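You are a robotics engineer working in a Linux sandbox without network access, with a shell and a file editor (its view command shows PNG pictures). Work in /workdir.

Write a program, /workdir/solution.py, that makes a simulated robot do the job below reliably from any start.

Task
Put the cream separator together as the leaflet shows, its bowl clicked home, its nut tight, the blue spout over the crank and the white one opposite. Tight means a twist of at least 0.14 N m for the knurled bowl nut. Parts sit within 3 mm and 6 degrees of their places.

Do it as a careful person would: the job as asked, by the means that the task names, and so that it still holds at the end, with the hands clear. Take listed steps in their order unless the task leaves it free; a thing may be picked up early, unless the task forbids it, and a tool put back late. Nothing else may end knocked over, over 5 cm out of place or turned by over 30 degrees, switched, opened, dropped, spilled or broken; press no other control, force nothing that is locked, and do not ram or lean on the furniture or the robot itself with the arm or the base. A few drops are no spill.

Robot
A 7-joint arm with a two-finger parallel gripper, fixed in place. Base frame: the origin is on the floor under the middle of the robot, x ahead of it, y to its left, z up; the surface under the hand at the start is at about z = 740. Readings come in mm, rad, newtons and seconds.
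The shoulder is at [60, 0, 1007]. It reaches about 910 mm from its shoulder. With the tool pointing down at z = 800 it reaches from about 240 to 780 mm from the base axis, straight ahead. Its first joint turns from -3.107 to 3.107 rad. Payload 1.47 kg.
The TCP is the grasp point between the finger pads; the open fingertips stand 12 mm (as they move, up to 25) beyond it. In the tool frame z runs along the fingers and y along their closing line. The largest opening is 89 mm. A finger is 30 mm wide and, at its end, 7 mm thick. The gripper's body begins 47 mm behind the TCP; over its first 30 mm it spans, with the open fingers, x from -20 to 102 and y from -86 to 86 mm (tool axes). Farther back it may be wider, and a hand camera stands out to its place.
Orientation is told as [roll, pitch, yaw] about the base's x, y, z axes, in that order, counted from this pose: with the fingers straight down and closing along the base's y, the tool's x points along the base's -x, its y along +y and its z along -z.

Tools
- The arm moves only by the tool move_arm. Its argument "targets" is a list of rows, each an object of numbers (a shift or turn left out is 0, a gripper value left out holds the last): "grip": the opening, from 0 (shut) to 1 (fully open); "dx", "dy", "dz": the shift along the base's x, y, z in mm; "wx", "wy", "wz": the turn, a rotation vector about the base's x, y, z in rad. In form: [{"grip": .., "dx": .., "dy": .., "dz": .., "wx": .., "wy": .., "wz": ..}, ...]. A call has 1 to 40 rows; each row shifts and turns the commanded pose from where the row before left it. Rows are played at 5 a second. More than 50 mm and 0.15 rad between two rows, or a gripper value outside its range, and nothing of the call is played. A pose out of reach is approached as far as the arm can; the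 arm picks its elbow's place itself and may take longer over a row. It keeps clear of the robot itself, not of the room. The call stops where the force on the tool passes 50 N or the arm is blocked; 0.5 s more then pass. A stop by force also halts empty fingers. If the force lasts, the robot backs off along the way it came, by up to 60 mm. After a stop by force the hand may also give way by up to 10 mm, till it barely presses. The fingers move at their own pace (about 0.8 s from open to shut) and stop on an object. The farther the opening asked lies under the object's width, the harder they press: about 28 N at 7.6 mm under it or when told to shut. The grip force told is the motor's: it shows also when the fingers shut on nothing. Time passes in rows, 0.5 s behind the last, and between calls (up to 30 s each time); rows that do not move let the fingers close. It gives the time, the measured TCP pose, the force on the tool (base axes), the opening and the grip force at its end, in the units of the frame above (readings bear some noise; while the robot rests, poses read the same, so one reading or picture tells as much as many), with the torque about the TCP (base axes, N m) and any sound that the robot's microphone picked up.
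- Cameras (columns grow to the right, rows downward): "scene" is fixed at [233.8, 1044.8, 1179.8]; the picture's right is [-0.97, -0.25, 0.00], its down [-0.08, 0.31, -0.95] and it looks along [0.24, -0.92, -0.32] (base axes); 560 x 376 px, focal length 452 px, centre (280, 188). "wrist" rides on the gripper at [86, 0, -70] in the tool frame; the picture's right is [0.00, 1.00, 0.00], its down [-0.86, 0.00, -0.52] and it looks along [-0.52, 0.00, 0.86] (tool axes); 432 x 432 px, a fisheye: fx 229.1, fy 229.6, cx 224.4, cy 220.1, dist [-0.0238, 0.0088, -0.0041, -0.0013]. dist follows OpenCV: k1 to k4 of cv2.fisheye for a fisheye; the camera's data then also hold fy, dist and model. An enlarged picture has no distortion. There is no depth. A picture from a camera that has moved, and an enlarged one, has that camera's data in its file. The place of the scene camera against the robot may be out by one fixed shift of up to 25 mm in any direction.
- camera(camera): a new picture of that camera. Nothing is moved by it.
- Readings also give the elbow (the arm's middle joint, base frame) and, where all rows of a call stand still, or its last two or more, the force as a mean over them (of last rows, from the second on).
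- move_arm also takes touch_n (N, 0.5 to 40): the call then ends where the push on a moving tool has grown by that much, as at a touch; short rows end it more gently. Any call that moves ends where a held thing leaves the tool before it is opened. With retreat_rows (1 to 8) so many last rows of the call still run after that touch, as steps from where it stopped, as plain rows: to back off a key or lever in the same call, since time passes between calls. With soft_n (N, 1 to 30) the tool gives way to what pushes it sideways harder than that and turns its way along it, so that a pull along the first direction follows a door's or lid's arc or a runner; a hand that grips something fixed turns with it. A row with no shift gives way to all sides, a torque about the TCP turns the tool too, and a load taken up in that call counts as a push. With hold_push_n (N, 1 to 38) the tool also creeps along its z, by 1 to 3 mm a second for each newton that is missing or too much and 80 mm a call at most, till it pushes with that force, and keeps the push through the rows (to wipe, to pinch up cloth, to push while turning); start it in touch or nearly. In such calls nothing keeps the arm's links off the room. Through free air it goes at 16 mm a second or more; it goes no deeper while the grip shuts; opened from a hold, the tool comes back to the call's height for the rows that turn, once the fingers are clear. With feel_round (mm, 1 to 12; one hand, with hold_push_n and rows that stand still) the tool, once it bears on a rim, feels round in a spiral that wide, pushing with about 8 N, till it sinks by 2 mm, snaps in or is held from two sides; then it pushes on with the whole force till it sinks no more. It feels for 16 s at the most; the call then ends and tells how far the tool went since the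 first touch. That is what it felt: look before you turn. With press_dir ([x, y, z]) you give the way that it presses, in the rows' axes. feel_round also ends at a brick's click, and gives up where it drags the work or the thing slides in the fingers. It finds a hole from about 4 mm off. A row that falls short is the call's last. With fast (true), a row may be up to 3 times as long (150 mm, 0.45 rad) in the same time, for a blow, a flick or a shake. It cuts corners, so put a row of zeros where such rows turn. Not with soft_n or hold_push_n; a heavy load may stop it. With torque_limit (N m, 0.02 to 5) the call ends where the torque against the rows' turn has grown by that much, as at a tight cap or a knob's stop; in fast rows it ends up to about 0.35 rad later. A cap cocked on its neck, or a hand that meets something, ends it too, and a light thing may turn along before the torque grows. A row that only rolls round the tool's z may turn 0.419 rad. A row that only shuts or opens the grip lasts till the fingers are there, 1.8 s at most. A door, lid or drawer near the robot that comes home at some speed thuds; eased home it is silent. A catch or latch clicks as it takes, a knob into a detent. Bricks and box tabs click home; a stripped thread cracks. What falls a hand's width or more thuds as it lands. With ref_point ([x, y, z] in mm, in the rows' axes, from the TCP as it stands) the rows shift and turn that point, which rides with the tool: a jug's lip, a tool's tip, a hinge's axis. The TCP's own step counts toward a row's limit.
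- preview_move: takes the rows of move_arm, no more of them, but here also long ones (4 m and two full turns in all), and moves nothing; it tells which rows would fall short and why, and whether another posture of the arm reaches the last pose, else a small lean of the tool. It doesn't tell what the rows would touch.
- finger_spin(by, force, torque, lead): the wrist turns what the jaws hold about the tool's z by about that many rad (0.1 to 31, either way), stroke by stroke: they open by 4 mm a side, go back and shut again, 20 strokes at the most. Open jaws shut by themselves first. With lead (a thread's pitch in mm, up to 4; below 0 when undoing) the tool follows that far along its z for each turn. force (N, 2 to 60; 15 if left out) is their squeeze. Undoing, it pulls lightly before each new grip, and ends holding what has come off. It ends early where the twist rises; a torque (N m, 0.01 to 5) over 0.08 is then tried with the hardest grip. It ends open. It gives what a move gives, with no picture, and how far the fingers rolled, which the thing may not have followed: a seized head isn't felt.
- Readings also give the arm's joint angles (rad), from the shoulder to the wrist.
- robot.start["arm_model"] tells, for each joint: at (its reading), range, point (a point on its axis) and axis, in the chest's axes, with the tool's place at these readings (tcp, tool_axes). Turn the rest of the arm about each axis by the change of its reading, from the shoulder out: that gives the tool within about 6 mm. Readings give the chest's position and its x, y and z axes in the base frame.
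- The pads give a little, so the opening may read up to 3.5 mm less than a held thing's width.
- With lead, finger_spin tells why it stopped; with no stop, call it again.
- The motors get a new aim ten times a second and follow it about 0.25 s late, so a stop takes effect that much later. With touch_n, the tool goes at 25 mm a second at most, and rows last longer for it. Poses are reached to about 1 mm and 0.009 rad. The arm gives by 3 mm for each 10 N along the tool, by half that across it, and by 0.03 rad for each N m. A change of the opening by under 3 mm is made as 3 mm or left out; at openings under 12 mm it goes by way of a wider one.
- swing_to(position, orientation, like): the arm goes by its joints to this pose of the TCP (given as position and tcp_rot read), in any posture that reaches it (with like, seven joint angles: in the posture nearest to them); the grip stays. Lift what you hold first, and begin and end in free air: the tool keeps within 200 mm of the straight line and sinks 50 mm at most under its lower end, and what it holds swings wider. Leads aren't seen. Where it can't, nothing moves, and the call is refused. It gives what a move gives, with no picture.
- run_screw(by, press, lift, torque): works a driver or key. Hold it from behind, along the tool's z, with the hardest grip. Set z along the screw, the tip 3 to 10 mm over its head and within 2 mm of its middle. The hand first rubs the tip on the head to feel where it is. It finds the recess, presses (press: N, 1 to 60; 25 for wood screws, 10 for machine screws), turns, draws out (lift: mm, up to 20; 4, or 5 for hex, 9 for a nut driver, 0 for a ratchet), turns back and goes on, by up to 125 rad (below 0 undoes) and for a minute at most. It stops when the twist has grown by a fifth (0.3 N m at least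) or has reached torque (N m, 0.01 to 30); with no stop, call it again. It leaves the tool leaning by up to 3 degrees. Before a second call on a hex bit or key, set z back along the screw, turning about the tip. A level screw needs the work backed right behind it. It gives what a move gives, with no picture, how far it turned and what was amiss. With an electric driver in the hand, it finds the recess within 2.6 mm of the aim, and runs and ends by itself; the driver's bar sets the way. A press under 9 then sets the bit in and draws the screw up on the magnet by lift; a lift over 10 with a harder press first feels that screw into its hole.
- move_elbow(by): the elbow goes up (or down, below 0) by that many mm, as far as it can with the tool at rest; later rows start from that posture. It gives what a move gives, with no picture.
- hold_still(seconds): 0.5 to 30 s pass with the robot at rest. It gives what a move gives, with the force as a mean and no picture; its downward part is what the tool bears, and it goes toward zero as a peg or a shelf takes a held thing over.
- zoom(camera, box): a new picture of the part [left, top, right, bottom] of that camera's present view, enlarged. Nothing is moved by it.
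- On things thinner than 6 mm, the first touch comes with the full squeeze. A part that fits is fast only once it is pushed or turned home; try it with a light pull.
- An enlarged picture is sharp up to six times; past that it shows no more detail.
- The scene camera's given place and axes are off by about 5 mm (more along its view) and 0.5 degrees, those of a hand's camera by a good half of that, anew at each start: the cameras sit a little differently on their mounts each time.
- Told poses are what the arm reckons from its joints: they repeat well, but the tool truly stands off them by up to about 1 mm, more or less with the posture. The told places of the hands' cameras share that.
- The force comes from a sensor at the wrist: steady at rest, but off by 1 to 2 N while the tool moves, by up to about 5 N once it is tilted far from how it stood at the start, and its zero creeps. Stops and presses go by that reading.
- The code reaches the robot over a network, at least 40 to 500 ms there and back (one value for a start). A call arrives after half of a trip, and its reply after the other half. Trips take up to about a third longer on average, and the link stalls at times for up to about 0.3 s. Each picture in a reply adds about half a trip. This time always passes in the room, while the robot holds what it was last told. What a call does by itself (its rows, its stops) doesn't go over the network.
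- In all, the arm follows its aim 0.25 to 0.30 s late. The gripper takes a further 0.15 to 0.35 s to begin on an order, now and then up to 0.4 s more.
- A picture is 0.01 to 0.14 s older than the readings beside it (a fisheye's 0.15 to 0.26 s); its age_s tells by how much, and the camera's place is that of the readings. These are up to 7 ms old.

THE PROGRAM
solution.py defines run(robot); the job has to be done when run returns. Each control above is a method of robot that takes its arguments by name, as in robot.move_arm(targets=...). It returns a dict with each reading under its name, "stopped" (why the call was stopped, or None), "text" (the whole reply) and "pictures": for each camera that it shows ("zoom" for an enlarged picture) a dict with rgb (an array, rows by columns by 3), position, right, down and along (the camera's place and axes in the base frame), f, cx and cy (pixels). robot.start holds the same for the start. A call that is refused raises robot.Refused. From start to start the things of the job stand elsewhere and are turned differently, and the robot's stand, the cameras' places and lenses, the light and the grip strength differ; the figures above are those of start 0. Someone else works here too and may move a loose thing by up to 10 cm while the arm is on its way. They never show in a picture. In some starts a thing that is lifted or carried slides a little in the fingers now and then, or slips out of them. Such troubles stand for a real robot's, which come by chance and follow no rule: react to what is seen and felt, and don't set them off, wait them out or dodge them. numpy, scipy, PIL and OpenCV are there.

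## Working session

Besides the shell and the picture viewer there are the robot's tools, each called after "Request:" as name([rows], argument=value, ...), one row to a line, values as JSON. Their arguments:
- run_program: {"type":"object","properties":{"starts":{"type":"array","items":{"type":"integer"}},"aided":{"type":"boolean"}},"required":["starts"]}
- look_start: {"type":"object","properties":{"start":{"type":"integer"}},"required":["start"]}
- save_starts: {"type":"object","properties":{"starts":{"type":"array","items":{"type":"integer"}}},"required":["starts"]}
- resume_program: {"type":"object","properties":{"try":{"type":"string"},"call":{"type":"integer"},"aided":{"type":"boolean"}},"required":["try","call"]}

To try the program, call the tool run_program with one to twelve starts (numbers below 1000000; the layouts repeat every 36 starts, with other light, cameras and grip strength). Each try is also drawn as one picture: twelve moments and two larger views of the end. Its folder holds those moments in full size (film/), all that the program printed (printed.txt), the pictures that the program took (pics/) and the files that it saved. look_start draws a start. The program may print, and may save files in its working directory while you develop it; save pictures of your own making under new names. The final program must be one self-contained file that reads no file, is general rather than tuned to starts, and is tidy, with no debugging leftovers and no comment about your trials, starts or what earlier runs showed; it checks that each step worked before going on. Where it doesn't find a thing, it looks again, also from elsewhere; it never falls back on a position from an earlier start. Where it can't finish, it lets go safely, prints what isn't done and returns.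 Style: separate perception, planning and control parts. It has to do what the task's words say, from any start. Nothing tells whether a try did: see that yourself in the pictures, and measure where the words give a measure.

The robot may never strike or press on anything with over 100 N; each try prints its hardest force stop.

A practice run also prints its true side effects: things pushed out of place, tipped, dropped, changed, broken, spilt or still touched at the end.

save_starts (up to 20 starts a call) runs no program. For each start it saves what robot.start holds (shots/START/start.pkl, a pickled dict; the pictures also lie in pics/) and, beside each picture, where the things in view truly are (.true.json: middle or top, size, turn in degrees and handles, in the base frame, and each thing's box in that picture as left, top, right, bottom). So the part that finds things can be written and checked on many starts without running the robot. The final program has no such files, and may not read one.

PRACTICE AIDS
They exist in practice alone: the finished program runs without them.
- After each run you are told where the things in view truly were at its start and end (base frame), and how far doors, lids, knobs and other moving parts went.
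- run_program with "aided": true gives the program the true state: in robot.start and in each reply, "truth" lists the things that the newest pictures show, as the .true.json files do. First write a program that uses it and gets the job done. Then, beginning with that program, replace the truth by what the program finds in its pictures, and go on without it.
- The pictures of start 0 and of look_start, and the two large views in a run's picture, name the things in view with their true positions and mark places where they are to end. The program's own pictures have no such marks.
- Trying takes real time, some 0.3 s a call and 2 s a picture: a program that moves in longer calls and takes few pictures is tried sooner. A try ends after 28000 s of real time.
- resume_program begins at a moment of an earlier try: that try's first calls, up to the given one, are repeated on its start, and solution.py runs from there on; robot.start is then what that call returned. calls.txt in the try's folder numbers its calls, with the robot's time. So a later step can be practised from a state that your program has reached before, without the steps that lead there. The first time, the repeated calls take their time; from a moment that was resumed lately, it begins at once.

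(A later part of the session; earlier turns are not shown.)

View /tmp/m.png

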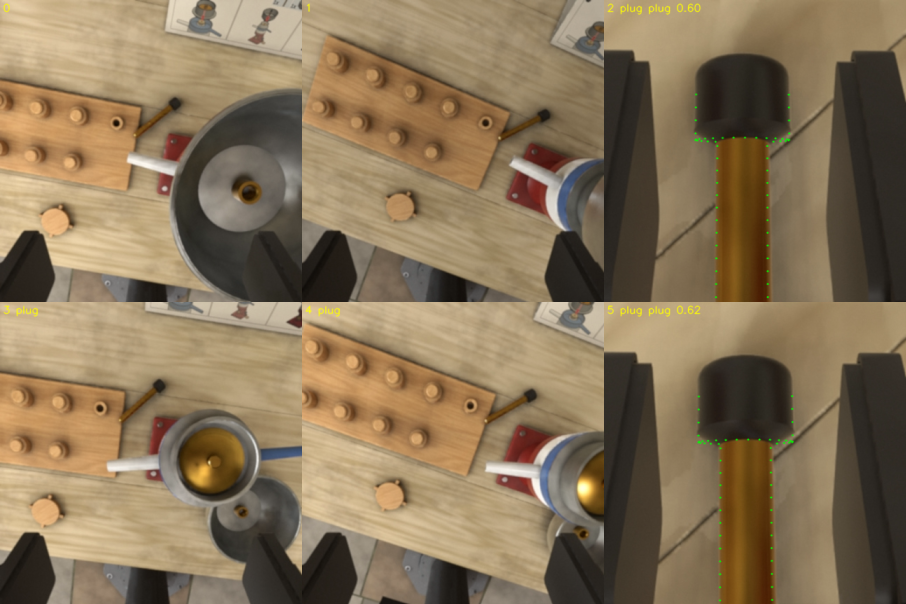

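```bash
cd /workdir; ls dev dev/src; wc -l dev/src/*.py; cat dev/src/50_planning.py
```

```text
dev:
base.py
build.py
cam0.npy
dropfn.py
e_flat.py
ed.py
exp1.py
exp2.py
exp3.py
exp4.py
exp5.py
exp6.py
exp7.py
exp8.py
full.py
geo.py
kin_tmp.py
lib.py
measure.py
mont.py
refit.py
replay.py
res.py
res_ring.py
show.py
src
stress.py
t_astray.py
t_astray2.py
t_astray3.py
t_plan.py
t_plan2.py
t_plan3.py
t_survey.py
t_turn.py
t_turn2.py
tr.sh
vis_tmp.py
wrap.py

dev/src:
10_geometry.py
20_models.py
30_vision.py
40_survey.py
45_closeup.py
50_planning.py
60_control.py
70_handling.py
80_job.py
   100 dev/src/10_geometry.py
   243 dev/src/20_models.py
   307 dev/src/30_vision.py
   218 dev/src/40_survey.py
   212 dev/src/45_closeup.py
   374 dev/src/50_planning.py
   117 dev/src/60_control.py
   254 dev/src/70_handling.py
   229 dev/src/80_job.py
  2054 total


# ======================================================================== planning

class ArmModel:
    """The arm's joints, to tell what it reaches and in which posture (with the elbow up)."""

    MOVED = [0, 1, 3, 4, 5, 6]
    LINK_RADIUS = 42.0

    def __init__(self, start):
        model, chest = start["arm_model"], np.array(start["chest position"])
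        self.zero, self.limits = np.array(model["at"]), np.array(model["range"])
        self.points, self.axes = np.array(model["point"]) + chest, unit(np.array(model["axis"]))
        self.tool = Pose(np.array(model["tcp"]) + chest, np.array(model["tool_axes"]).T)
        self.shoulder = self.points[1]

    def outward(self, place):
        """The bearing of a place from the shoulder."""
        return bearing(place - self.shoulder)

    def forward(self, joints):
        """The tool's pose at these joint angles, and each joint's point and axis."""
        moved, points, axes = Pose([0, 0, 0]), [], []
        for point, axis, rotation in zip(self.points, self.axes, turn(self.axes * (joints - self.zero)[:, None])):
            points.append(moved.apply(point))
            axes.append(moved.R @ axis)
            moved = moved @ Pose(point - rotation @ point, rotation)
        return moved @ self.tool, np.array(points), np.array(axes)

    def solve(self, pose):
        """The joint angles that give this pose with room to spare, or None."""
        outward = self.outward(pose.p)
        joints = np.array([outward, 0.3, 0, 1.6, 0, 1.3, wrap(outward - bearing(pose.R[:, 0]))])
        for _ in range(30):
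            tool, points, axes = self.forward(joints)
            error = np.r_[pose.p - tool.p, 300 * turn_vector(pose.R @ tool.R.T)]
            if np.linalg.norm(error) < 0.5:
                inside = np.all(joints > self.limits[:, 0] + 0.1) and np.all(joints < self.limits[:, 1] - 0.1)
                return joints if inside and joints[3] > 0.6 else None
            jacobian = np.c_[np.cross(axes, tool.p - points), 300 * axes].T[:, self.MOVED]
            step = np.linalg.solve(jacobian.T @ jacobian + 100 * np.eye(6), jacobian.T @ error)
            joints[self.MOVED] += step * min(1, 0.5 / np.abs(step).max())
        return None

    def reaches(self, *poses):
        return all(self.solve(pose) is not None for pose in poses)

    def room(self, obstacles, *poses):
        """How far the wrist and the forearm stay from the things on the table at these poses of the tool."""
        spine = [self.shoulder]
        for joints in map(self.solve, poses):
            if joints is not None:
                _, points, axes = self.forward(joints)
                spine += [points[5] - np.outer(np.arange(0, 350, 25), axes[4]),
                          points[5] + np.outer([-50, -25, 25, 50], axes[5])]
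        things = [(solid, pose) for solid, pose in obstacles if not isinstance(solid, Ground)]
        return clearance(np.vstack(spine), things) - self.LINK_RADIUS


def hand_points(gap):
    """Points over the hand at this opening, in the tool's frame."""
    tip, half = finger_reach(gap), gap / 2
    finger = np.vstack([lattice([-15, -5, 5, 15], [0, 7], [0, -14, -28, -41]), lattice([-7, 7], [14], [-12, -26, -41]),
                        lattice([-14, 0, 14], [20], [-48]), lattice([-7, 7], [32], [-58]),
                        lattice([-7, 7], [46], [-68, -85])]) + [0, half, tip]
    return np.vstack([finger, finger * [1, -1, 1],
                      lattice(np.linspace(-25, 25, 5), np.linspace(-52, 52, 9), [-46]),
                      lattice([-32, 0, 32], [-52, -26, 0, 26, 52], [-75, -110, -155]),
                      lattice([-60, -45], [-18, 0, 18], [-75, -118]),
                      lattice([75, 92, 108], [-16, 0, 16], [-62, -100]), lattice([55], [0], [-105]),
                      lattice([-45, 0, 45], [-45, 0, 45], [-200, -280])])


def clearance(points, obstacles):
    return min((float(solid.distance(pose.inverse().apply(points)).min()) for solid, pose in obstacles), default=math.inf)


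# How each part is taken: the height of the fingertips over its foot, its width there, how much wider the
# fingers come down, and for a part that is pinched by its wall that wall's radius and the fingers' slope.
Grip = namedtuple("Grip", "tips width spare wall slope", defaults=(0.0, 0.0))
GRIPS = {
    "base": Grip(20, 17.8, 22),
    "ring": Grip(-3.2, 8.5, 8, 28.6, 0.39),
    "carrier": Grip(18, 24.6, 16),
    "disc": Grip(-4, 54, 12),
    "top disc": Grip(13.5, 31, 14),
    "hood": Grip(12, 67.8, 16),
    "nut": Grip(3.5, 31.4, 14),
    "white spout": Grip(38.5, 6, 7, 54.5),
    "blue spout": Grip(21, 6, 7, 54.5),
    "chamber": Grip(28, 6, 9, 40.5),
    "float": Grip(11, 13, 16),
    "tank": Grip(58, 6, 11, 73, 0.14),
    "plug": Grip(84, 21.6, 18),
}
RING_SPAN = Grip(-3, 70, 14)
RING_PUSH = Grip(0.9, 76, 0)

# The same for a thin part that lies flat, and for the waists (the best first) of one that has fallen over.
FLAT_GRIPS = {"disc": Grip(0, 54, 6), "ring": Grip(0, 8.5, 9, 30.5)}
WAISTS = {"base": [Grip(47, 17.8, 22), Grip(5, 72, 12)], "carrier": [Grip(38, 24.6, 16), Grip(1.2, 52, 12)],
          "disc": [Grip(0.7, 54, 12)], "top disc": [Grip(0.7, 54, 12)], "hood": [Grip(16, 67.8, 16)],
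          "nut": [Grip(8.5, 31.4, 14)], "float": [Grip(4, 70, 14)],
          "plug": [Grip(94, 21.6, 18), Grip(66, 11.6, 12), Grip(45, 11.6, 12)]}
TIPS = (0, 0.15, 0.3, 0.45, 0.6, 0.75, -0.15, -0.3, -0.45)
HOVER = 55.0


class Grasp(namedtuple("Grasp", "grip heading tip side")):
    """A way to take a thing: with the camera toward the heading, the fingers tipped that way by an angle,
    and (for a wall) the thing's middle to one side of them."""

    aside = 6.0

    @property
    def opening(self):
        return self.grip.width + self.grip.spare

    @property
    def out(self):
        """The direction from the thing's middle to the wall that is pinched."""
        return level(self.heading + self.side * math.pi / 2)

    def cost(self, thing):
        return 12 * abs(self.tip) + 3 * (self.tip != 0)

    def serves_to_mount(self, kind):
        return True

    def pose(self, thing):
        """The tool's pose. Tipped fingers bear on a thing near their lower corners, but on a wall in their middle."""
        grip, out = self.grip, self.out
        R = lean(bearing(-out), grip.slope) @ lean(self.heading, self.tip) @ tool_axes(self.heading)
        aside = 0 if grip.wall else self.aside
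        contact = grip.wall * out + UP * (grip.tips + (15 - aside) * math.sin(abs(self.tip)) * (grip.tips >= 0))
        end = contact + aside * np.sign(self.tip) * R[:, 0]
        return Pose(thing.pose.p, turn_onto(UP, thing.pose.axis)) @ Pose(end - R[:, 2] * finger_reach(grip.width), R)

    def hover(self, thing, room=HOVER):
        """Where the tool waits with so much room under the fingers."""
        pose, shape = self.pose(thing), SHAPES[thing.kind]
        over = shape.radius + 10 if is_fallen(thing.pose) else shape.height - self.grip.tips
        return pose.shifted(way_out(pose, thing.pose) * (over + room))

    def sweep(self, thing):
        """Points over the open hand on its last way down."""
        pose = self.pose(thing)
        points = pose.apply(hand_points(self.opening))
        return np.vstack([points + way_out(pose, thing.pose) * rise for rise in (0, 25, 55)])


class FlatGrasp(Grasp):
    """Fingers that stand on what the thing lies on. Tipped onto their corners, their pads come lowest."""

    aside = 13.0

    def cost(self, thing):
        """A wall that leans is best pinched at its low side."""
        return 35 + 30 * abs(self.side) * (math.sin(thing.pose.tilt) - thing.pose.axis @ self.out)

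    def serves_to_mount(self, kind):
        return kind != "ring"

    def pose(self, thing):
        return super().pose(thing._replace(pose=Pose([*thing.pose.p[:2], floor_under(thing)])))

    def sweep(self, thing):
        return np.maximum(super().sweep(thing), [-math.inf, -math.inf, floor_under(thing) + 6])


class FallenGrasp(Grasp):
    """Fingers that close level on a fallen thing's waist, with its foot toward the camera (side 1) or away from it.
    The farther they are tipped toward that foot, the farther they can right it."""

    def cost(self, thing):
        return -20 * self.tip * self.side + 30 * WAISTS[thing.kind].index(self.grip)

    def serves_to_mount(self, kind):
        return self.grip == WAISTS["plug"][0] and self.tip * self.side > 0.7

    def pose(self, thing):
        R = lean(self.heading, self.tip) @ tool_axes(self.heading)
        waist = thing.pose.apply([0, 0, self.grip.tips])
        return Pose(waist + R @ [9 * np.sign(self.tip), 0, 5 - finger_reach(self.grip.width)], R)


def way_out(tool, part):
    """The direction in which open fingers come off a part: up its axis, as far as their pads allow."""
    closing, up = tool.R[:, 1], UP if is_fallen(part) else part.axis
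    return unit(up - (up @ closing) * closing)


def grasps_round(grip, outward, tips=TIPS, style=Grasp):
    return [style(grip, heading, tip, side) for heading in outward + np.linspace(-2.75, 2.75, 23)
            for tip in tips for side in ((1, -1) if grip.wall else (0,))]


def lies_low(thing):
    return floor_under(thing) < TABLE_Z + RACK_HEIGHT + 3


def grasps_for_ring(ring, outward):
    """A ring that leans is pinched at its high side if that stands free enough, else wherever there is room."""
    if not lies_low(ring):
        return grasps_round(GRIPS["ring"], outward, [0])
    high = bearing(-ring.pose.axis)
    return ([Grasp(GRIPS["ring"], high - side * math.pi / 2, 0, side) for side in (-1, 1) if ring.pose.tilt > 0.27]
            + grasps_round(FLAT_GRIPS["ring"], outward, [0], FlatGrasp))


def grasps_for(model, thing):
    """The grasps that come into question for a thing as it lies."""
    kind, tilt, outward = thing.kind, thing.pose.tilt, model.outward(thing.pose.p)
    if kind == "ring":
        return grasps_for_ring(thing, outward)
    if is_fallen(thing.pose):
        feet = [bearing(-thing.pose.axis)] if tilt < 3.03 else np.arange(24) * math.pi / 12
        return [FallenGrasp(waist, foot + math.pi * (side < 0), side * tip, side) for waist in WAISTS[kind]
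                for foot in feet for side in (1, -1) for tip in np.linspace(-0.9, 1.08, 23) if tip < tilt - 0.55]
    grasps = grasps_round(GRIPS[kind], outward)
    if kind in FLAT_GRIPS and lies_low(thing):
        grasps += grasps_round(FLAT_GRIPS[kind], outward, [0.75, 0.9], FlatGrasp)
    return grasps


def is_like(a, b):
    """Whether two poses of the tool are much the same."""
    return np.linalg.norm(a.p - b.p) < 15 and np.linalg.norm(turn_vector(a.R @ b.R.T)) < 0.6


def plan_grasp(model, thing, grasps, obstacles, tried=(), usable=lambda grasp, held: True):
    """The grasp with most room for the hand and least cost, among those that leave the arm room and that usable
    (given the part in the tool's frame) accepts; or None. One like a pose that was tried before counts for less."""
    outward = model.outward(thing.pose.p)
    near = [(solid, pose) for solid, pose in obstacles if solid.distance(pose.inverse().apply([thing.pose.p]))[0] < 260]
    near += [(shape, thing.pose @ at) for shape, at in model_of(thing.kind).attachments]
    near += [(SHAPES[thing.kind], thing.pose)] * is_fallen(thing.pose)
    options = []
    for grasp in grasps:
        points, pose = grasp.sweep(thing), grasp.pose(thing)
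        room = min(clearance(points, near), 40)
        worth = min(room, 8) + 0.25 * min(room, 30) - grasp.cost(thing) - abs(wrap(grasp.heading - outward))
        if points[:, 2].min() > TABLE_Z and room > -1:
            options.append((worth - 40 * sum(is_like(pose, other) for other in tried), grasp))
    for least in (18, 6):
        for _, grasp in sorted(options, key=lambda entry: -entry[0]):
            poses = grasp.pose(thing), grasp.hover(thing)
            held = thing._replace(pose=poses[0].inverse() @ thing.pose)
            if model.reaches(*poses) and model.room(obstacles, *poses) > least and usable(grasp, held):
                return grasp
    return None


HEADINGS = (0, 0.8, -0.8, 1.6, -1.6, 2.4, -2.4)


def mounted_pose(model, held, seat):
    """The pose of a held part on its seat, turned as suits the arm unless it has a tube (which the camera has to see);
    None where the arm cannot bring it there."""
    if held.kind in MARKED:
        poses = [seat] if held.pose.R[0, 0] > 0.3 else []
    else:
        turns = [tool_axes(model.outward(seat.p) + heading) @ held.pose.R for heading in HEADINGS]
        poses = [Pose(seat.p, turn_onto(R[:, 2], UP) @ R) for R in turns if R[2, 2] > 0.5]
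    for pose in poses:
        tool = pose @ held.pose.inverse()
        if model.reaches(tool, tool.shifted(UP * 130)):
            return pose
    return None


def poses_on_spot(model, held, spot):
    """Poses in which the hand may set a part down on a spot, the most nearly upright (for the plug: lying) first;
    of like ones, that with the foot toward the far side."""
    wanted, poses = FALLEN_TILTS["plug"][0] * (held.kind == "plug"), []
    for heading in model.outward(spot) + np.array(HEADINGS):
        turns = [lean(heading, tip) @ tool_axes(heading) @ held.pose.R for tip in np.arange(-1.0, 1.21, 0.04)]
        turns += [turn_onto(R[:, 2], UP) @ R for R in turns if R[2, 2] > 0.85][:1]
        poses += [resting(held.kind, R, TABLE_Z, spot) for R in turns]
    outward = level(model.outward(spot))
    return sorted(poses, key=lambda pose: (round(abs(pose.tilt - wanted), 2), round(pose.axis @ outward, 1)))


def poses_on_stand(model, held, stand):
    """Poses in which the held ring leans on its stand, with the pinched wall uppermost."""
    for heading in model.outward(stand.p) + np.array(HEADINGS):
        ring = Pose([0, 0, 0], tool_axes(heading)) @ held.pose
        far = unit(ring.p * [1, 1, 0])
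        R = turn(np.cross(UP, far) * 0.33) @ turn_onto(ring.axis, UP) @ ring.R
        yield resting("ring", R, TABLE_Z, stand.p + 20 * far)


def plan_set_down(model, held, gap, poses, obstacles):
    """The first of these poses of a held part that the arm reaches with the hand clear of all else, or None."""
    bulk = hand_points(gap)[hand_points(gap)[:, 2] < finger_reach(gap) - 30]
    for pose in poses:
        tool = pose @ held.pose.inverse()
        points = tool.apply(bulk)
        if points[:, 2].min() > TABLE_Z + 4 and clearance(points, obstacles) > 10:
            if model.reaches(tool, tool.shifted(UP * 80)) and model.room(obstacles, tool) > 18:
                return pose
    return None


def plan_climb(model, pose, load, height, radius, obstacles):
    """How the tool gets its load (points in its frame) over a height and within a radius of the shoulder:
    straight up as far as it reaches, then inward. Gives the room on that way and its two poses."""
    rise = max(0.0, height - pose.apply(load)[:, 2].min())
    ups = (pose.shifted(UP * rise * share) for share in np.linspace(1, 0, 9))
    knee = next((up for up in ups if model.reaches(up)), pose)
    outward, inward = model.outward(pose.p), max(0.0, apart(pose.p, model.shoulder) - radius)
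    best = (-math.inf, knee, None)
    for aside in (0, 60, -60, 120, -120):
        top = pose.shifted(UP * rise - inward * level(outward) + aside * level(outward + math.pi / 2))
        if model.reaches(top):
            way = [knee.shifted(share * (top.p - knee.p)) for share in np.linspace(0.2, 1, 7)]
            room = min(clearance(np.vstack([at.apply(load) for at in way]), obstacles), model.room(obstacles, *way[:5]))
            best = max(best, (room, knee, top), key=lambda entry: min(entry[0], 15))
        if best[0] > 15:
            break
    return best


def plan_route(model, start, goal, load, height, obstacles):
    """Four poses: two that lead up from the start, and two that lead down to the goal. Between the middle ones
    the arm swings with its load over the given height."""
    best = (-math.inf, None)
    for radius in (620, 540, 460, 400):
        up, down = (plan_climb(model, pose, load, height, radius, obstacles) for pose in (start, goal))
        if up[2] and down[2]:
            first, last = model.solve(up[2]), model.solve(down[2])
            path = [model.forward(first + share * (last - first))[0] for share in np.linspace(0, 1, 25)]
            room = min(clearance(np.vstack([pose.apply(load) for pose in path]), obstacles), up[0], down[0])
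            best = max(best, (room, [up[1], up[2], down[2], down[1]]), key=lambda entry: entry[0])
            if room > 15:
                break
    return best[1]


# Views over the table, as (bearing from the shoulder, distance, height, outward lean).
OVERVIEW = ([(a, 430, 1070, 0.3) for a in (0.95, 0.48, 0, -0.45, -0.9)]
            + [(-0.78, 590, 1060, 0.62)] + [(a, 630, 1060, 0.54) for a in (-0.5, -0.17, 0.17, 0.55, 0.95)])
SECOND_OVERVIEW = ([(a, 560, 1040, 0.45) for a in (0.95, 0.7, 0.38, 0.05, -0.3, -0.65)]
                   + [(a, 410, 1030, 0.15) for a in (-0.95, -0.65, -0.25, 0.2, 0.65, 1.05)])


def views_of(model, place):
    """Two views of the table round a place."""
    outward, distance = model.outward(place), apart(place, model.shoulder)
    tip = float(np.interp(distance, [380, 520, 750], [0.05, 0.3, 0.54]))
    return [(outward + side, float(np.clip(distance - 100, 410, 630)), 1060, tip) for side in (-0.1, 0.1)]


def view_pose(model, view, least_height=0.0):
    angle, distance, height, tip = view
    place = model.shoulder * [1, 1, 0] + distance * level(angle) + max(height, least_height) * UP
    return Pose(place, lean(angle, tip) @ tool_axes(angle))


def plan_free_spots(model, ground, radius, obstacles):
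    """A few places on the bare table, in easy reach, with much room for a part and the hand; the best first."""
    places, spots = ground.places[::3, ::3].reshape(-1, 3), []
    wood = ground.at(ground.STEP * cv2.distanceTransform(ground.bare, cv2.DIST_L2, 5), places)
    reach = np.linalg.norm((places - model.shoulder)[:, :2], axis=1)
    room = np.min([solid.distance(pose.inverse().apply(places + UP * rise))
                   for solid, pose in obstacles for rise in (10, 90)], axis=0) - radius
    margin = np.minimum(wood, places[:, 0] - ground.edge - 20) - radius
    fit_for_it = (margin > 15) & (room > 10) & (reach > 360) & (reach < 660) & (np.abs(places[:, 1]) < 520)
    worth = np.minimum(room, 100) - 0.1 * np.abs(reach - 520)
    for place in places[fit_for_it][np.argsort(-worth[fit_for_it])]:
        if len(spots) < 6 and all(apart(place, spot) > 60 for spot in spots):
            spots.append(place)
    return spots
```

```bash
cd /workdir; cat dev/src/70_handling.py
```

```text
# ======================================================================== control: handling one part

NUDGES = [np.zeros(3)] + [1.1 * level(k * 2.4) for k in range(6)]


class Handler:
    """Finds, takes, carries and sets down single parts. What it holds is kept in the tool's frame."""

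    def __init__(self, arm, eye, scene):
        self.arm, self.eye, self.scene, self.model = arm, eye, scene, arm.model
        self.held, self.grasp, self.tried = None, None, []

    # ---- going about

    def check_hold(self):
        if self.held and self.arm.is_empty():
            self.held = None
            raise Lost(self.arm.pose.p)

    def move(self, goal, **options):
        arrived = self.arm.move(goal, **options)
        self.check_hold()
        return arrived

    def shift(self, by, **options):
        return self.move(self.arm.aim.shifted(by), **options)

    def load(self, gap):
        """Points over the hand and what it holds."""
        points = hand_points(gap)
        return np.vstack([points, self.held.pose.apply(model_of(self.held.kind).skin())]) if self.held else points

    def travel(self, goal, gap=None):
        """Goes up, swings over and comes down to a pose."""
        arm, load = self.arm, self.load(max(self.arm.gap, gap or 0))
        route = plan_route(self.model, arm.aim, goal, load, self.scene.top() + 35, self.scene.obstacles())
        if route is None:
            raise Trouble("the arm finds no way to a place")
        for k, pose in enumerate(route + [goal]):
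            arrived = arm.swing(pose) if k == 2 else np.linalg.norm(pose.p - arm.aim.p) < 0.5 or arm.move(pose)
            self.check_hold()
            if not arrived:
                raise Trouble("the arm was stopped on its way")
            if k == 2 and gap is not None and abs(gap - arm.gap) > 1.5:
                arm.set_gap(gap)

    # ---- looking

    def picture_of(self, thing, margin):
        return self.eye.look_at(thing.pose.apply(model_of(thing.kind).skin()), margin)

    def look_for(self, kind, place=None):
        """Looks for the parts that are missing: from over a place first, then over the whole table, twice."""
        scene, pictures = self.scene, []
        for views in ([] if place is None else [views_of(self.model, place)]) + [SECOND_OVERVIEW, OVERVIEW]:
            for view in views:
                self.travel(view_pose(self.model, view, scene.top() + 75), Arm.OPENING)
                pictures.append(self.eye.look_ahead())
            scene.update(pictures, astray=True)
            if scene.is_sure_of(kind):
                break
        if not scene.next_of(kind):
            raise Trouble(f"the {kind} is not to be seen where the hand can get at it")

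    def find(self, kind):
        if not self.scene.next_of(kind):
            self.look_for(kind)
        return self.scene.next_of(kind)

    def see(self, thing):
        """Looks at a loose part from where the hand is and notes where it lies."""
        picture = self.picture_of(thing, 14)
        seen = locate(thing, [picture])
        if not is_clear(seen):
            self.scene.strike_out(thing)
            raise Lost(thing.pose.p)
        self.scene.forget(thing)
        self.scene.loose.append(seen)
        return seen, picture

    def see_on_machine(self, kind, seat):
        """Looks for a part on the machine from where the hand is and, unless it is home, from two more sides."""
        pictures = [self.picture_of(Thing(kind, seat), 15)]
        seen = locate_on_machine(kind, seat, pictures)
        if not (is_clear(seen) and is_home(seen, seat)):
            height = max(self.scene.top(), seat.p[2] + SHAPES[kind].height) + 75
            outward = self.model.outward(seat.p)
            facing = wrap(bearing(seat.R[:, 0]) - outward) * (kind in MARKED)
            for heading in outward + np.clip([facing - 1, facing + 1], -2.7, 2.7):
                self.travel(Pose([*seat.p[:2], height], tool_axes(heading)), Arm.OPENING)
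                pictures.append(self.eye.look_at(seat.apply(SHAPES[kind].skin()), 25 + 45 * (kind in MARKED)))
            seen = locate_on_machine(kind, seat, pictures[1:])
        return seen if is_clear(seen) and seen.pose.p[2] > seat.p[2] - 2 else None

    def see_held(self):
        """Notes how the part lies in the fingers; gives its pose in the base frame."""
        picture = self.picture_of(self.held._replace(pose=self.arm.pose @ self.held.pose), 12)
        seen = locate_held(self.held, picture)
        if not is_clear(seen):
            raise Lost(self.put_aside())
        self.held = seen
        return picture.tool @ seen.pose

    # ---- taking

    def go_over(self, thing, grasps, obstacles, usable=lambda grasp, held: True):
        """Chooses a grasp and goes over the thing with it. A thing that allows none may have been seen wrongly."""
        self.grasp = plan_grasp(self.model, thing, grasps, obstacles, self.tried, usable)
        if self.grasp is None:
            self.scene.strike_out(thing)
            raise Lost(thing.pose.p)
        self.travel(self.grasp.hover(thing), self.grasp.opening)

    def hover_over(self, thing, grasps, usable=lambda grasp, held: True):
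        """Goes over a loose part; gives it as seen from there, and the picture."""
        self.go_over(thing, grasps, self.scene.obstacles(but=thing), usable)
        return self.see(thing)

    def reach_round(self, thing):
        """Comes down by touch till the open fingers stand round the thing; gives it as seen from there."""
        goal, hover = self.grasp.pose(thing), self.grasp.hover(thing)
        self.tried.append(goal)
        if self.move(self.grasp.hover(thing, 12)):
            self.move(goal, step=5, touch_n=4)
        try:
            seen, _ = self.see(thing)
            if np.linalg.norm(self.arm.pose.p - goal.p) > 2.5 or apart(middle_of(seen), middle_of(thing)) > 2:
                raise Lost(thing.pose.p)
        except Lost:
            self.move(hover)
            raise
        return seen

    def shut_on(self, thing):
        """Shuts the fingers on a part. For one that lies flat they are pressed down, and shut just enough to hold it."""
        arm, width, flat = self.arm, self.grasp.grip.width, isinstance(self.grasp, FlatGrasp)
        if flat:
            arm.shift(-UP * 6, step=2, touch_n=2)
            arm.shift(-UP * 6, step=2)
        arm.set_gap(width - 5 if flat else 0)
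        if flat:
            arm.shift(UP * 6, step=3)
        self.scene.forget(thing)
        if abs(arm.gap - width) > 4 or arm.is_empty():
            arm.set_gap(self.grasp.opening)
            self.move(self.grasp.hover(thing))
            raise Lost(thing.pose.p)
        self.held = Thing(thing.kind, arm.pose.inverse() @ thing.pose)

    def pick_up(self, thing):
        """Takes a part and lifts it. One that has not fallen over is taken so that it can be mounted."""
        seat = self.scene.seat(thing.kind)

        def usable(grasp, held):
            return isinstance(grasp, FallenGrasp) or mounted_pose(self.model, held, seat)

        for _ in range(2):
            believed, (thing, _) = thing, self.hover_over(thing, grasps_for(self.model, thing), usable)
            if believed.pose.axis @ thing.pose.axis > 0.995 and abs(floor_under(believed) - floor_under(thing)) < 4:
                break
        self.shut_on(self.reach_round(thing))
        if not self.shift(UP * 25, step=5, touch_n=15):
            raise Trouble(f"the {thing.kind} is stuck")
        on_machine = apart(thing.pose.p, seat.p) < 60
        self.shift(UP * max(35, on_machine * (self.scene.top() - 10 - thing.pose.p[2])))
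        self.see_held()

    # ---- setting down

    def foot(self):
        return (self.arm.pose @ self.held.pose).p[2]

    def sink_to(self, height, step, touch=3):
        """Lowers the part till its foot is at a height or it touches."""
        return self.shift(UP * (height - (self.arm.aim @ self.held.pose).p[2]), step=step, touch_n=touch)

    def line_up(self, target, tolerance):
        """Brings the part to a pose by sight."""
        for _ in range(3):
            pose = self.see_held()
            R = target.R if self.held.kind in MARKED else turn_onto(pose.axis, target.axis) @ pose.R
            if apart(pose.p, target.p) < tolerance and np.linalg.norm(turn_vector(R @ pose.R.T)) < 0.03 * tolerance:
                break
            self.move(Pose(target.p, R) @ pose.inverse() @ self.arm.aim)

    def bring_over(self, target, height):
        """Carries the part over the machine and down to where its foot is at this height over its target."""
        def at(z):
            return Pose([*target.p[:2], z], target.R)

        clear = max(self.scene.top() + 15, height)
        self.travel(at(clear) @ self.held.pose.inverse())
        if clear > height + 10:
            self.line_up(at(clear), 1.2)
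        if clear > height:
            self.sink_to(height, 5)
        self.line_up(at(height), 0.45)

    def target_on(self, seat):
        """The held part's pose on its seat. A part that is held badly for that is put aside, to be taken anew."""
        target = mounted_pose(self.model, self.held, seat)
        if target is None or not self.grasp.serves_to_mount(self.held.kind):
            raise Lost(self.put_aside())
        return target

    def lower_onto(self, seat):
        """Lowers the part onto its seat. Where it catches on the way, it is lifted and tried a little aside."""
        target, ready = self.target_on(seat), TABLE_Z + SEATS[self.held.kind].entry + 7
        self.bring_over(target, ready)
        for nudge in NUDGES:
            under = self.foot() - self.arm.pose.apply(hand_points(self.arm.gap))[:, 2].min()
            stop = seat.p[2] + max(-2.5, under - 0.5)
            if ready < stop + 20 or self.sink_to(stop + 12, 4):
                self.sink_to(stop, 2)
            if self.foot() < max(stop, seat.p[2]) + 2.5:
                return
            self.shift(UP * (ready - self.foot()), step=10)
            self.line_up(Pose([*(target.p + nudge)[:2], ready], target.R), 0.45)
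        raise Lost(self.put_aside())

    def release(self):
        """Eases off any push on the part, opens the fingers a little and draws them off it."""
        if self.arm.force[2] > 1.2:
            self.shift(UP * min(0.5 * self.arm.force[2] + 0.5, 3), step=2)
        grip, part = self.grasp.grip, self.arm.pose @ self.held.pose
        rise = SHAPES[self.held.kind].height - grip.tips + 50
        self.held = None
        self.arm.set_gap(grip.width + 0.7 * grip.spare)
        self.shift(way_out(self.arm.pose, part) * rise)

    def roll_over(self, disc):
        """Presses a disc that stands on its rim down and forward, so that it swivels well past its balance."""
        self.shift(-UP * 4, step=2)
        self.shift(-UP * 4 - 11 * unit(disc.axis * [1, 1, 0]), step=2)

    def put_aside(self):
        """Sets the held part down where it can be taken anew, and gives that place:
        the ring against its stand, any other part on a free spot of the table."""
        held, scene, obstacles = self.held, self.scene, self.scene.obstacles()
        self.shift(UP * max(5.0, min(scene.top() + 15 - self.foot(), 120)), step=5, touch_n=12)
        choices = [poses_on_stand(self.model, held, scene.stand)] if held.kind == "ring" and scene.stand else []
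        spots = plan_free_spots(self.model, scene.ground, SHAPES[held.kind].radius + 10, obstacles)
        for poses in choices + [poses_on_spot(self.model, held, spot) for spot in spots]:
            target = plan_set_down(self.model, held, self.arm.gap, poses, obstacles)
            if target:
                self.travel(target.shifted(UP * 25) @ held.pose.inverse())
                self.shift(-UP * 32, step=3, touch_n=3)
                if held.kind == "disc" and is_fallen(target):
                    self.roll_over(target)
                self.release()
                return target.p
        raise Trouble(f"there is no room to set the {held.kind} down")
```

```bash
cd /workdir; cat dev/src/80_job.py dev/src/60_control.py
```

```text
# ======================================================================== control: the job

ATTEMPTS = 12
NUT_TORQUE = 0.25


class Job:
    def __init__(self, robot):
        self.arm = Arm(robot)
        self.model, self.eye = self.arm.model, Eye(robot, self.arm)
        self.scene = self.hand = None

    def do(self):
        self.get_ready()
        for kind in ORDER:
            self.mount(kind)

    # ---- getting to know the table

    def look_over(self, views):
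        pictures = []
        for view in views:
            self.arm.swing(view_pose(self.model, view))
            pictures.append(self.eye.look_ahead())
            learn_wood(pictures[-1])
        return pictures

    def calibrate_on(self, body):
        """Looks at the machine from all round; that tells how the camera sits and where the spindle is."""
        top, pictures = body.pose.apply([0, 0, 130]), []
        rim = body.pose.apply(SHAPES["body"].skin())
        for k, angle in enumerate(np.linspace(-2.6, 2.6, 6)):
            self.arm.swing(Pose(top + UP * (120, 70)[k % 2], tool_axes(self.model.outward(top) + angle)))
            pictures.append(self.eye.look_at(rim[rim[:, 2] > TABLE_Z + 110], 12))
        self.arm.shift(UP * 110)
        pose, share = calibrate(self.eye.rig, SHAPES["body"], body.pose, pictures)
        return Thing("body", pose, share)

    def get_ready(self):
        """Finds the machine, calibrates the camera on it, then finds the parts."""
        pictures = []
        for views in (OVERVIEW, SECOND_OVERVIEW):
            pictures += self.look_over(views)
            found = survey(pictures, Ground(pictures), Counter(["body"]))
            body = self.calibrate_on(found[0]) if found else None
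            if body and is_clear(body):
                break
        else:
            raise Trouble("the separator's body is not to be seen")
        for picture in pictures:
            picture.place()
        self.scene = Scene(with_turn(body, pictures), pictures)
        if self.scene.missing():
            self.scene = Scene(self.scene.body, pictures + self.look_over(SECOND_OVERVIEW))
        self.hand = Handler(self.arm, self.eye, self.scene)

    # ---- mounting a part

    def mount(self, kind):
        """Puts the next part of a kind in its place, beginning anew as often as it goes astray."""
        fasten = {"base": self.click_base, "nut": self.tighten_nut}.get(kind)
        seat = self.scene.seat(kind)
        rest = seat.shifted(UP * SEATS[kind].proud)
        for _ in range(ATTEMPTS):
            try:
                thing = self.hand.find(kind)
                if not lies_between(thing, seat, rest):
                    self.set_on(thing, rest)
                    thing = self.note_on_machine(kind, rest)
                if fasten and lies_between(thing, seat, rest):
                    fastened = fasten(thing)
                    thing = self.note_on_machine(kind, seat)
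                    if not fastened:
                        continue
                if is_home(thing, seat):
                    self.scene.forget(thing)
                    self.scene.mounted.append(thing)
                    return
            except Lost as lost:
                self.recover(kind, rest, lost)
        raise Trouble(f"the {kind} could not be put in its place")

    def note_on_machine(self, kind, seat):
        thing = self.hand.see_on_machine(kind, seat)
        if thing is None:
            raise Lost(seat.p)
        self.scene.loose.append(thing)
        return thing

    def recover(self, kind, seat, lost):
        """Finds a part again; one that fell near the machine may have come to rest on it."""
        if apart(lost.place, seat.p) < 130:
            self.hand.shift(UP * 50)
            thing = self.hand.see_on_machine(kind, seat)
            if thing:
                self.scene.loose.append(thing)
                return
        misled = sum(thing.kind == kind for thing in self.scene.mistakes) > 1
        self.hand.look_for(kind, None if misled else lost.place)

    def set_on(self, thing, seat):
        hand = self.hand
        if thing.kind != "ring":
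            hand.pick_up(thing)
            hand.lower_onto(seat)
            hand.release()
        elif apart(thing.pose.p, seat.p) < 25:
            self.nudge_ring(thing, seat)
        else:
            for _ in range(3):
                thing = self.tip_ring(thing) if self.scene.is_waiting(thing) else thing
            hand.pick_up(thing)
            self.lay_ring(seat)

    # ---- the ring

    def tip_ring(self, ring):
        """The stand leaves no room for a finger inside the ring. So the ring is raised at one side, between two
        ribs, and pushed across till it leans on the stand. Gives the ring as it lies then."""
        hand = self.hand
        ring, picture = hand.hover_over(ring, grasps_round(RING_SPAN, self.model.outward(ring.pose.p), [0]))
        if not self.scene.is_waiting(ring):
            return ring
        self.scene.stand = Pose([*ring.pose.p[:2], TABLE_Z])
        between = rib_bearing(ring, picture) + math.pi / 4
        ring, _ = hand.hover_over(ring, [Grasp(RING_SPAN, between + k * math.pi / 2, 0, 0) for k in range(4)])
        ring = hand.reach_round(ring)
        self.arm.set_gap(RING_SPAN.width - 4)
        across = self.arm.aim.R[:, 1]
        hinge = Pose(ring.pose.p - 26 * across)
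        self.arm.move(hinge.turned(turn(np.cross(across, UP) * 0.14)) @ hinge.inverse() @ self.arm.aim)
        self.arm.shift(-15.5 * across, step=4)
        self.arm.set_gap(80)
        self.arm.shift(UP * 40)
        seen = locate_tipped_ring(ring, [hand.picture_of(ring, 30)])
        self.scene.forget(ring)
        if not is_clear(seen):
            raise Lost(ring.pose.p)
        self.scene.loose.append(seen)
        return seen

    def lay_ring(self, seat):
        """Hooks the ring's far side over the bowl's shoulder first, then draws the near side across."""
        hand = self.hand
        flat = hand.target_on(seat)
        far = unit((flat.p - (flat @ hand.held.pose.inverse()).p) * [1, 1, 0])
        hand.bring_over(flat.turned(turn(np.cross(UP, far) * 0.09)).shifted(1.5 * far), seat.p[2] + 14)
        hand.sink_to(seat.p[2] + 4.2, 2, touch=2)
        hand.shift(-1.8 * far, touch_n=2)
        hand.release()

    def nudge_ring(self, ring, seat):
        """A ring that has caught on the bowl's shoulder is pushed in with a finger's corner where it sticks out."""
        hand, offset = self.hand, (ring.pose.p - seat.p) * [1, 1, 0]
        out = unit(offset + 10 * ring.pose.axis * [1, 1, 0])
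        edge = ring.pose.p[2] - SHAPES["ring"].radius * (ring.pose.axis @ out)
        flat = Thing("ring", Pose([*ring.pose.p[:2], max(edge, seat.p[2])]))
        pushes = [Grasp(RING_PUSH, bearing(out) + side * math.pi / 2, tip, 0) for side in (-1, 1) for tip in (0.6, 0.75)]
        self.scene.forget(ring)
        hand.go_over(flat, pushes, self.scene.obstacles())
        hand.move(hand.grasp.hover(flat, 12))
        hand.move(hand.grasp.pose(flat), step=3, touch_n=2)
        hand.shift(-(offset @ out + 3.8) * out, step=2, touch_n=2)
        hand.shift(UP * 10 + 2 * out)
        hand.shift(UP * 50)

    # ---- the two parts that are made fast

    def reach_round_upright(self, thing):
        """Brings the upright fingers round a part that sits on the spindle's axis."""
        hand, centred = self.hand, thing._replace(pose=Pose([*self.scene.machine.p[:2], thing.pose.p[2]]))
        hand.grasp = Grasp(GRIPS[thing.kind], self.model.outward(centred.pose.p), 0, 0)
        hand.travel(hand.grasp.hover(centred), hand.grasp.opening)
        self.scene.forget(thing)
        hand.move(hand.grasp.hover(centred, 12))
        if not hand.move(hand.grasp.pose(centred), step=5, touch_n=4):
            hand.move(hand.grasp.hover(centred))
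            raise Lost(centred.pose.p)
        return centred

    def click_base(self, base):
        """Pushes the bowl's base down its spindle; tells whether it then holds against a light pull."""
        hand, outward = self.hand, level(self.model.outward(base.pose.p))
        hand.shut_on(self.reach_round_upright(base))
        for force in (31, 38):
            if hand.shift(-39 * UP - 4 * outward, step=1, touch_n=force):
                hand.move(self.arm.pose)
            fast = not hand.shift(UP * 10, step=1, touch_n=6)
            if fast:
                break
            hand.shift(-UP * 14, step=2, touch_n=4)
        hand.release()
        return fast

    def tighten_nut(self, nut):
        """Runs the nut down its thread; tells whether its twist rose to the torque that makes it tight."""
        self.reach_round_upright(nut)
        tight = any(self.arm.spin(7.5, NUT_TORQUE) for _ in range(12))
        self.arm.set_gap(self.hand.grasp.opening + 6)
        self.arm.shift(UP * 60)
        return tight

    # ---- ending

    def stand_clear(self):
        """Sets down what is held and takes the hand away from the work."""
        if self.hand.held:
            self.hand.put_aside()
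        self.hand.travel(view_pose(self.model, (0.0, 400, 1150, 0.0), self.scene.top() + 110))

    def left_undone(self):
        return ORDER[len(self.scene.mounted) if self.scene else 0:]


def run(robot):
    job = Job(robot)
    try:
        job.do()
    except (Trouble, Lost, robot.Refused) as trouble:
        print(f"Stopped: {trouble}. Not in place: {', '.join(job.left_undone())}.")
    else:
        print("The separator is put together.")
    if job.hand:
        try:
            job.stand_clear()
        except (Trouble, Lost, robot.Refused) as trouble:
            print(f"The hand could not be taken clear: {trouble}.")


# ======================================================================== control: the arm and its camera

class Trouble(Exception):
    """A step that cannot be done."""


class Lost(Exception):
    """A part is not at the place where it was believed to be, or has left the fingers there."""

    def __init__(self, place):
        super().__init__("a part has gone astray")
        self.place = place


class Arm:
    """Moves the tool and keeps track of where it is told to be (aim) and where it is (pose)."""

    OPENING = 88.8

    def __init__(self, robot):
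        self.robot, self.model = robot, ArmModel(robot.start)
        self.read(robot.start)
        self.aim, self.aimed_gap = self.pose, self.gap

    def read(self, reply):
        self.pose = Pose(reply["position"], Rotation.from_euler("xyz", reply["tcp_rot"]).as_matrix() @ TOOL_DOWN)
        self.gap, self.force = reply["finger_gap"], np.array(reply["ft_force"], float)
        self.reply, self.settled = reply, False
        return reply

    def call(self, control, **arguments):
        """Runs a control of the robot. A call that is refused or broken off counts as stopped, wherever the arm is."""
        try:
            return self.read(control(**arguments))
        except self.robot.Refused:
            return self.read(dict(self.robot.hold_still(seconds=0.5), stopped="refused"))

    def swing(self, goal):
        """Goes to a pose through free air, by the joints or else straight; tells whether it got there."""
        joints = self.model.solve(goal)
        if joints is None:
            raise Trouble("a pose is out of reach")
        angles = Rotation.from_matrix(goal.R @ TOOL_DOWN).as_euler("xyz")
        reply = self.call(self.robot.swing_to, position=goal.p.tolist(), orientation=angles.tolist(), like=joints.tolist())
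        if reply["stopped"] == "refused":
            self.aim = self.pose
            self.move(goal)
        arrived = np.linalg.norm(self.pose.p - goal.p) < 8
        self.aim = goal if arrived else self.pose
        return arrived

    def move(self, goal, step=40.0, gap=None, rest=0, **options):
        """Goes straight to a pose, in rows of this length; tells whether it got there without a stop."""
        shift, rotation = goal.p - self.aim.p, turn_vector(goal.R @ self.aim.R.T)
        count = int(np.clip(math.ceil(max(np.linalg.norm(shift) / step, np.linalg.norm(rotation) / 0.12)), 1, 40 - rest))
        row = dict(zip(("dx", "dy", "dz", "wx", "wy", "wz"), (np.r_[shift, rotation] / count).tolist()))
        if gap is not None:
            row["grip"], self.aimed_gap = float(np.clip(gap / self.OPENING, 0, 1)), gap
        reply = self.call(self.robot.move_arm, targets=[row] * count + [{"dz": 0.0}] * rest, **options)
        if not reply["stopped"]:
            self.aim = goal
        elif "row's line" in reply["stopped"]:
            share = np.clip((self.pose.p - self.aim.p) @ shift / max(shift @ shift, 1e-9), 0, 1)
            self.aim = Pose(self.aim.p + share * shift, turn(share * rotation) @ self.aim.R)
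        else:
            self.aim = self.pose
        return not reply["stopped"]

    def shift(self, by, **options):
        return self.move(self.aim.shifted(by), **options)

    def set_gap(self, gap):
        self.move(self.aim, gap=gap, rest=1)

    def is_empty(self):
        """Whether the fingers have shut on nothing, or what they held has just left them."""
        return self.gap < self.aimed_gap + 1.5 or "left the tool" in (self.reply.get("stopped") or "")

    def spin(self, by, torque):
        """Screws the nut on by an angle; tells whether the twist rose to the torque."""
        reply = self.call(self.robot.finger_spin, by=by, force=15, torque=torque, lead=THREAD_PITCH)
        self.aim = self.pose
        return "torque asked for" in (reply["stopped"] or "")


class Eye:
    """Takes enlarged pictures with the wrist camera."""

    def __init__(self, robot, arm):
        self.robot, self.arm, self.rig = robot, arm, Rig()
        self.lens = robot.start["pictures"]["wrist"]
        self.size = np.array(np.shape(self.lens["rgb"])[1::-1])

    def zoom(self, middle, half):
        if not self.arm.settled:
            time.sleep(0.3)
            self.arm.settled = True
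        middle = np.clip(middle, half, self.size - half)
        box = [int(round(v)) for v in (*(middle - half), *(middle + half))]
        data = self.robot.zoom(camera="wrist", box=box)["pictures"]["zoom"]
        return Picture(data, self.rig, self.arm.pose, self.arm.gap)

    def look_ahead(self):
        """A wide picture of what lies before the fingers."""
        return self.zoom(np.array([self.lens["cx"], self.lens["cy"] - 25]), np.array([110, 110]))

    def look_at(self, points, margin):
        """A picture that shows these points and so many mm round them, as far as they lie before the camera."""
        lens, local = self.lens, (self.arm.pose @ MOUNT).inverse().apply(points)
        angle = np.arctan2(np.linalg.norm(local[:, :2], axis=1), local[:, 2])[:, None]
        bent = angle * (1 + sum(k * angle ** (2 * n + 2) for n, k in enumerate(lens["dist"])))
        spots = bent * unit(local[:, :2]) * [lens["f"], lens["fy"]]
        border = lens["f"] * margin / np.linalg.norm(local.mean(0))
        low, high = np.maximum(spots.min(0) - border, [-160, -160]), np.minimum(spots.max(0) + border, [160, 75])
        return self.zoom([lens["cx"], lens["cy"]] + (low + high) / 2, np.maximum((high - low) / 2, 36))
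```

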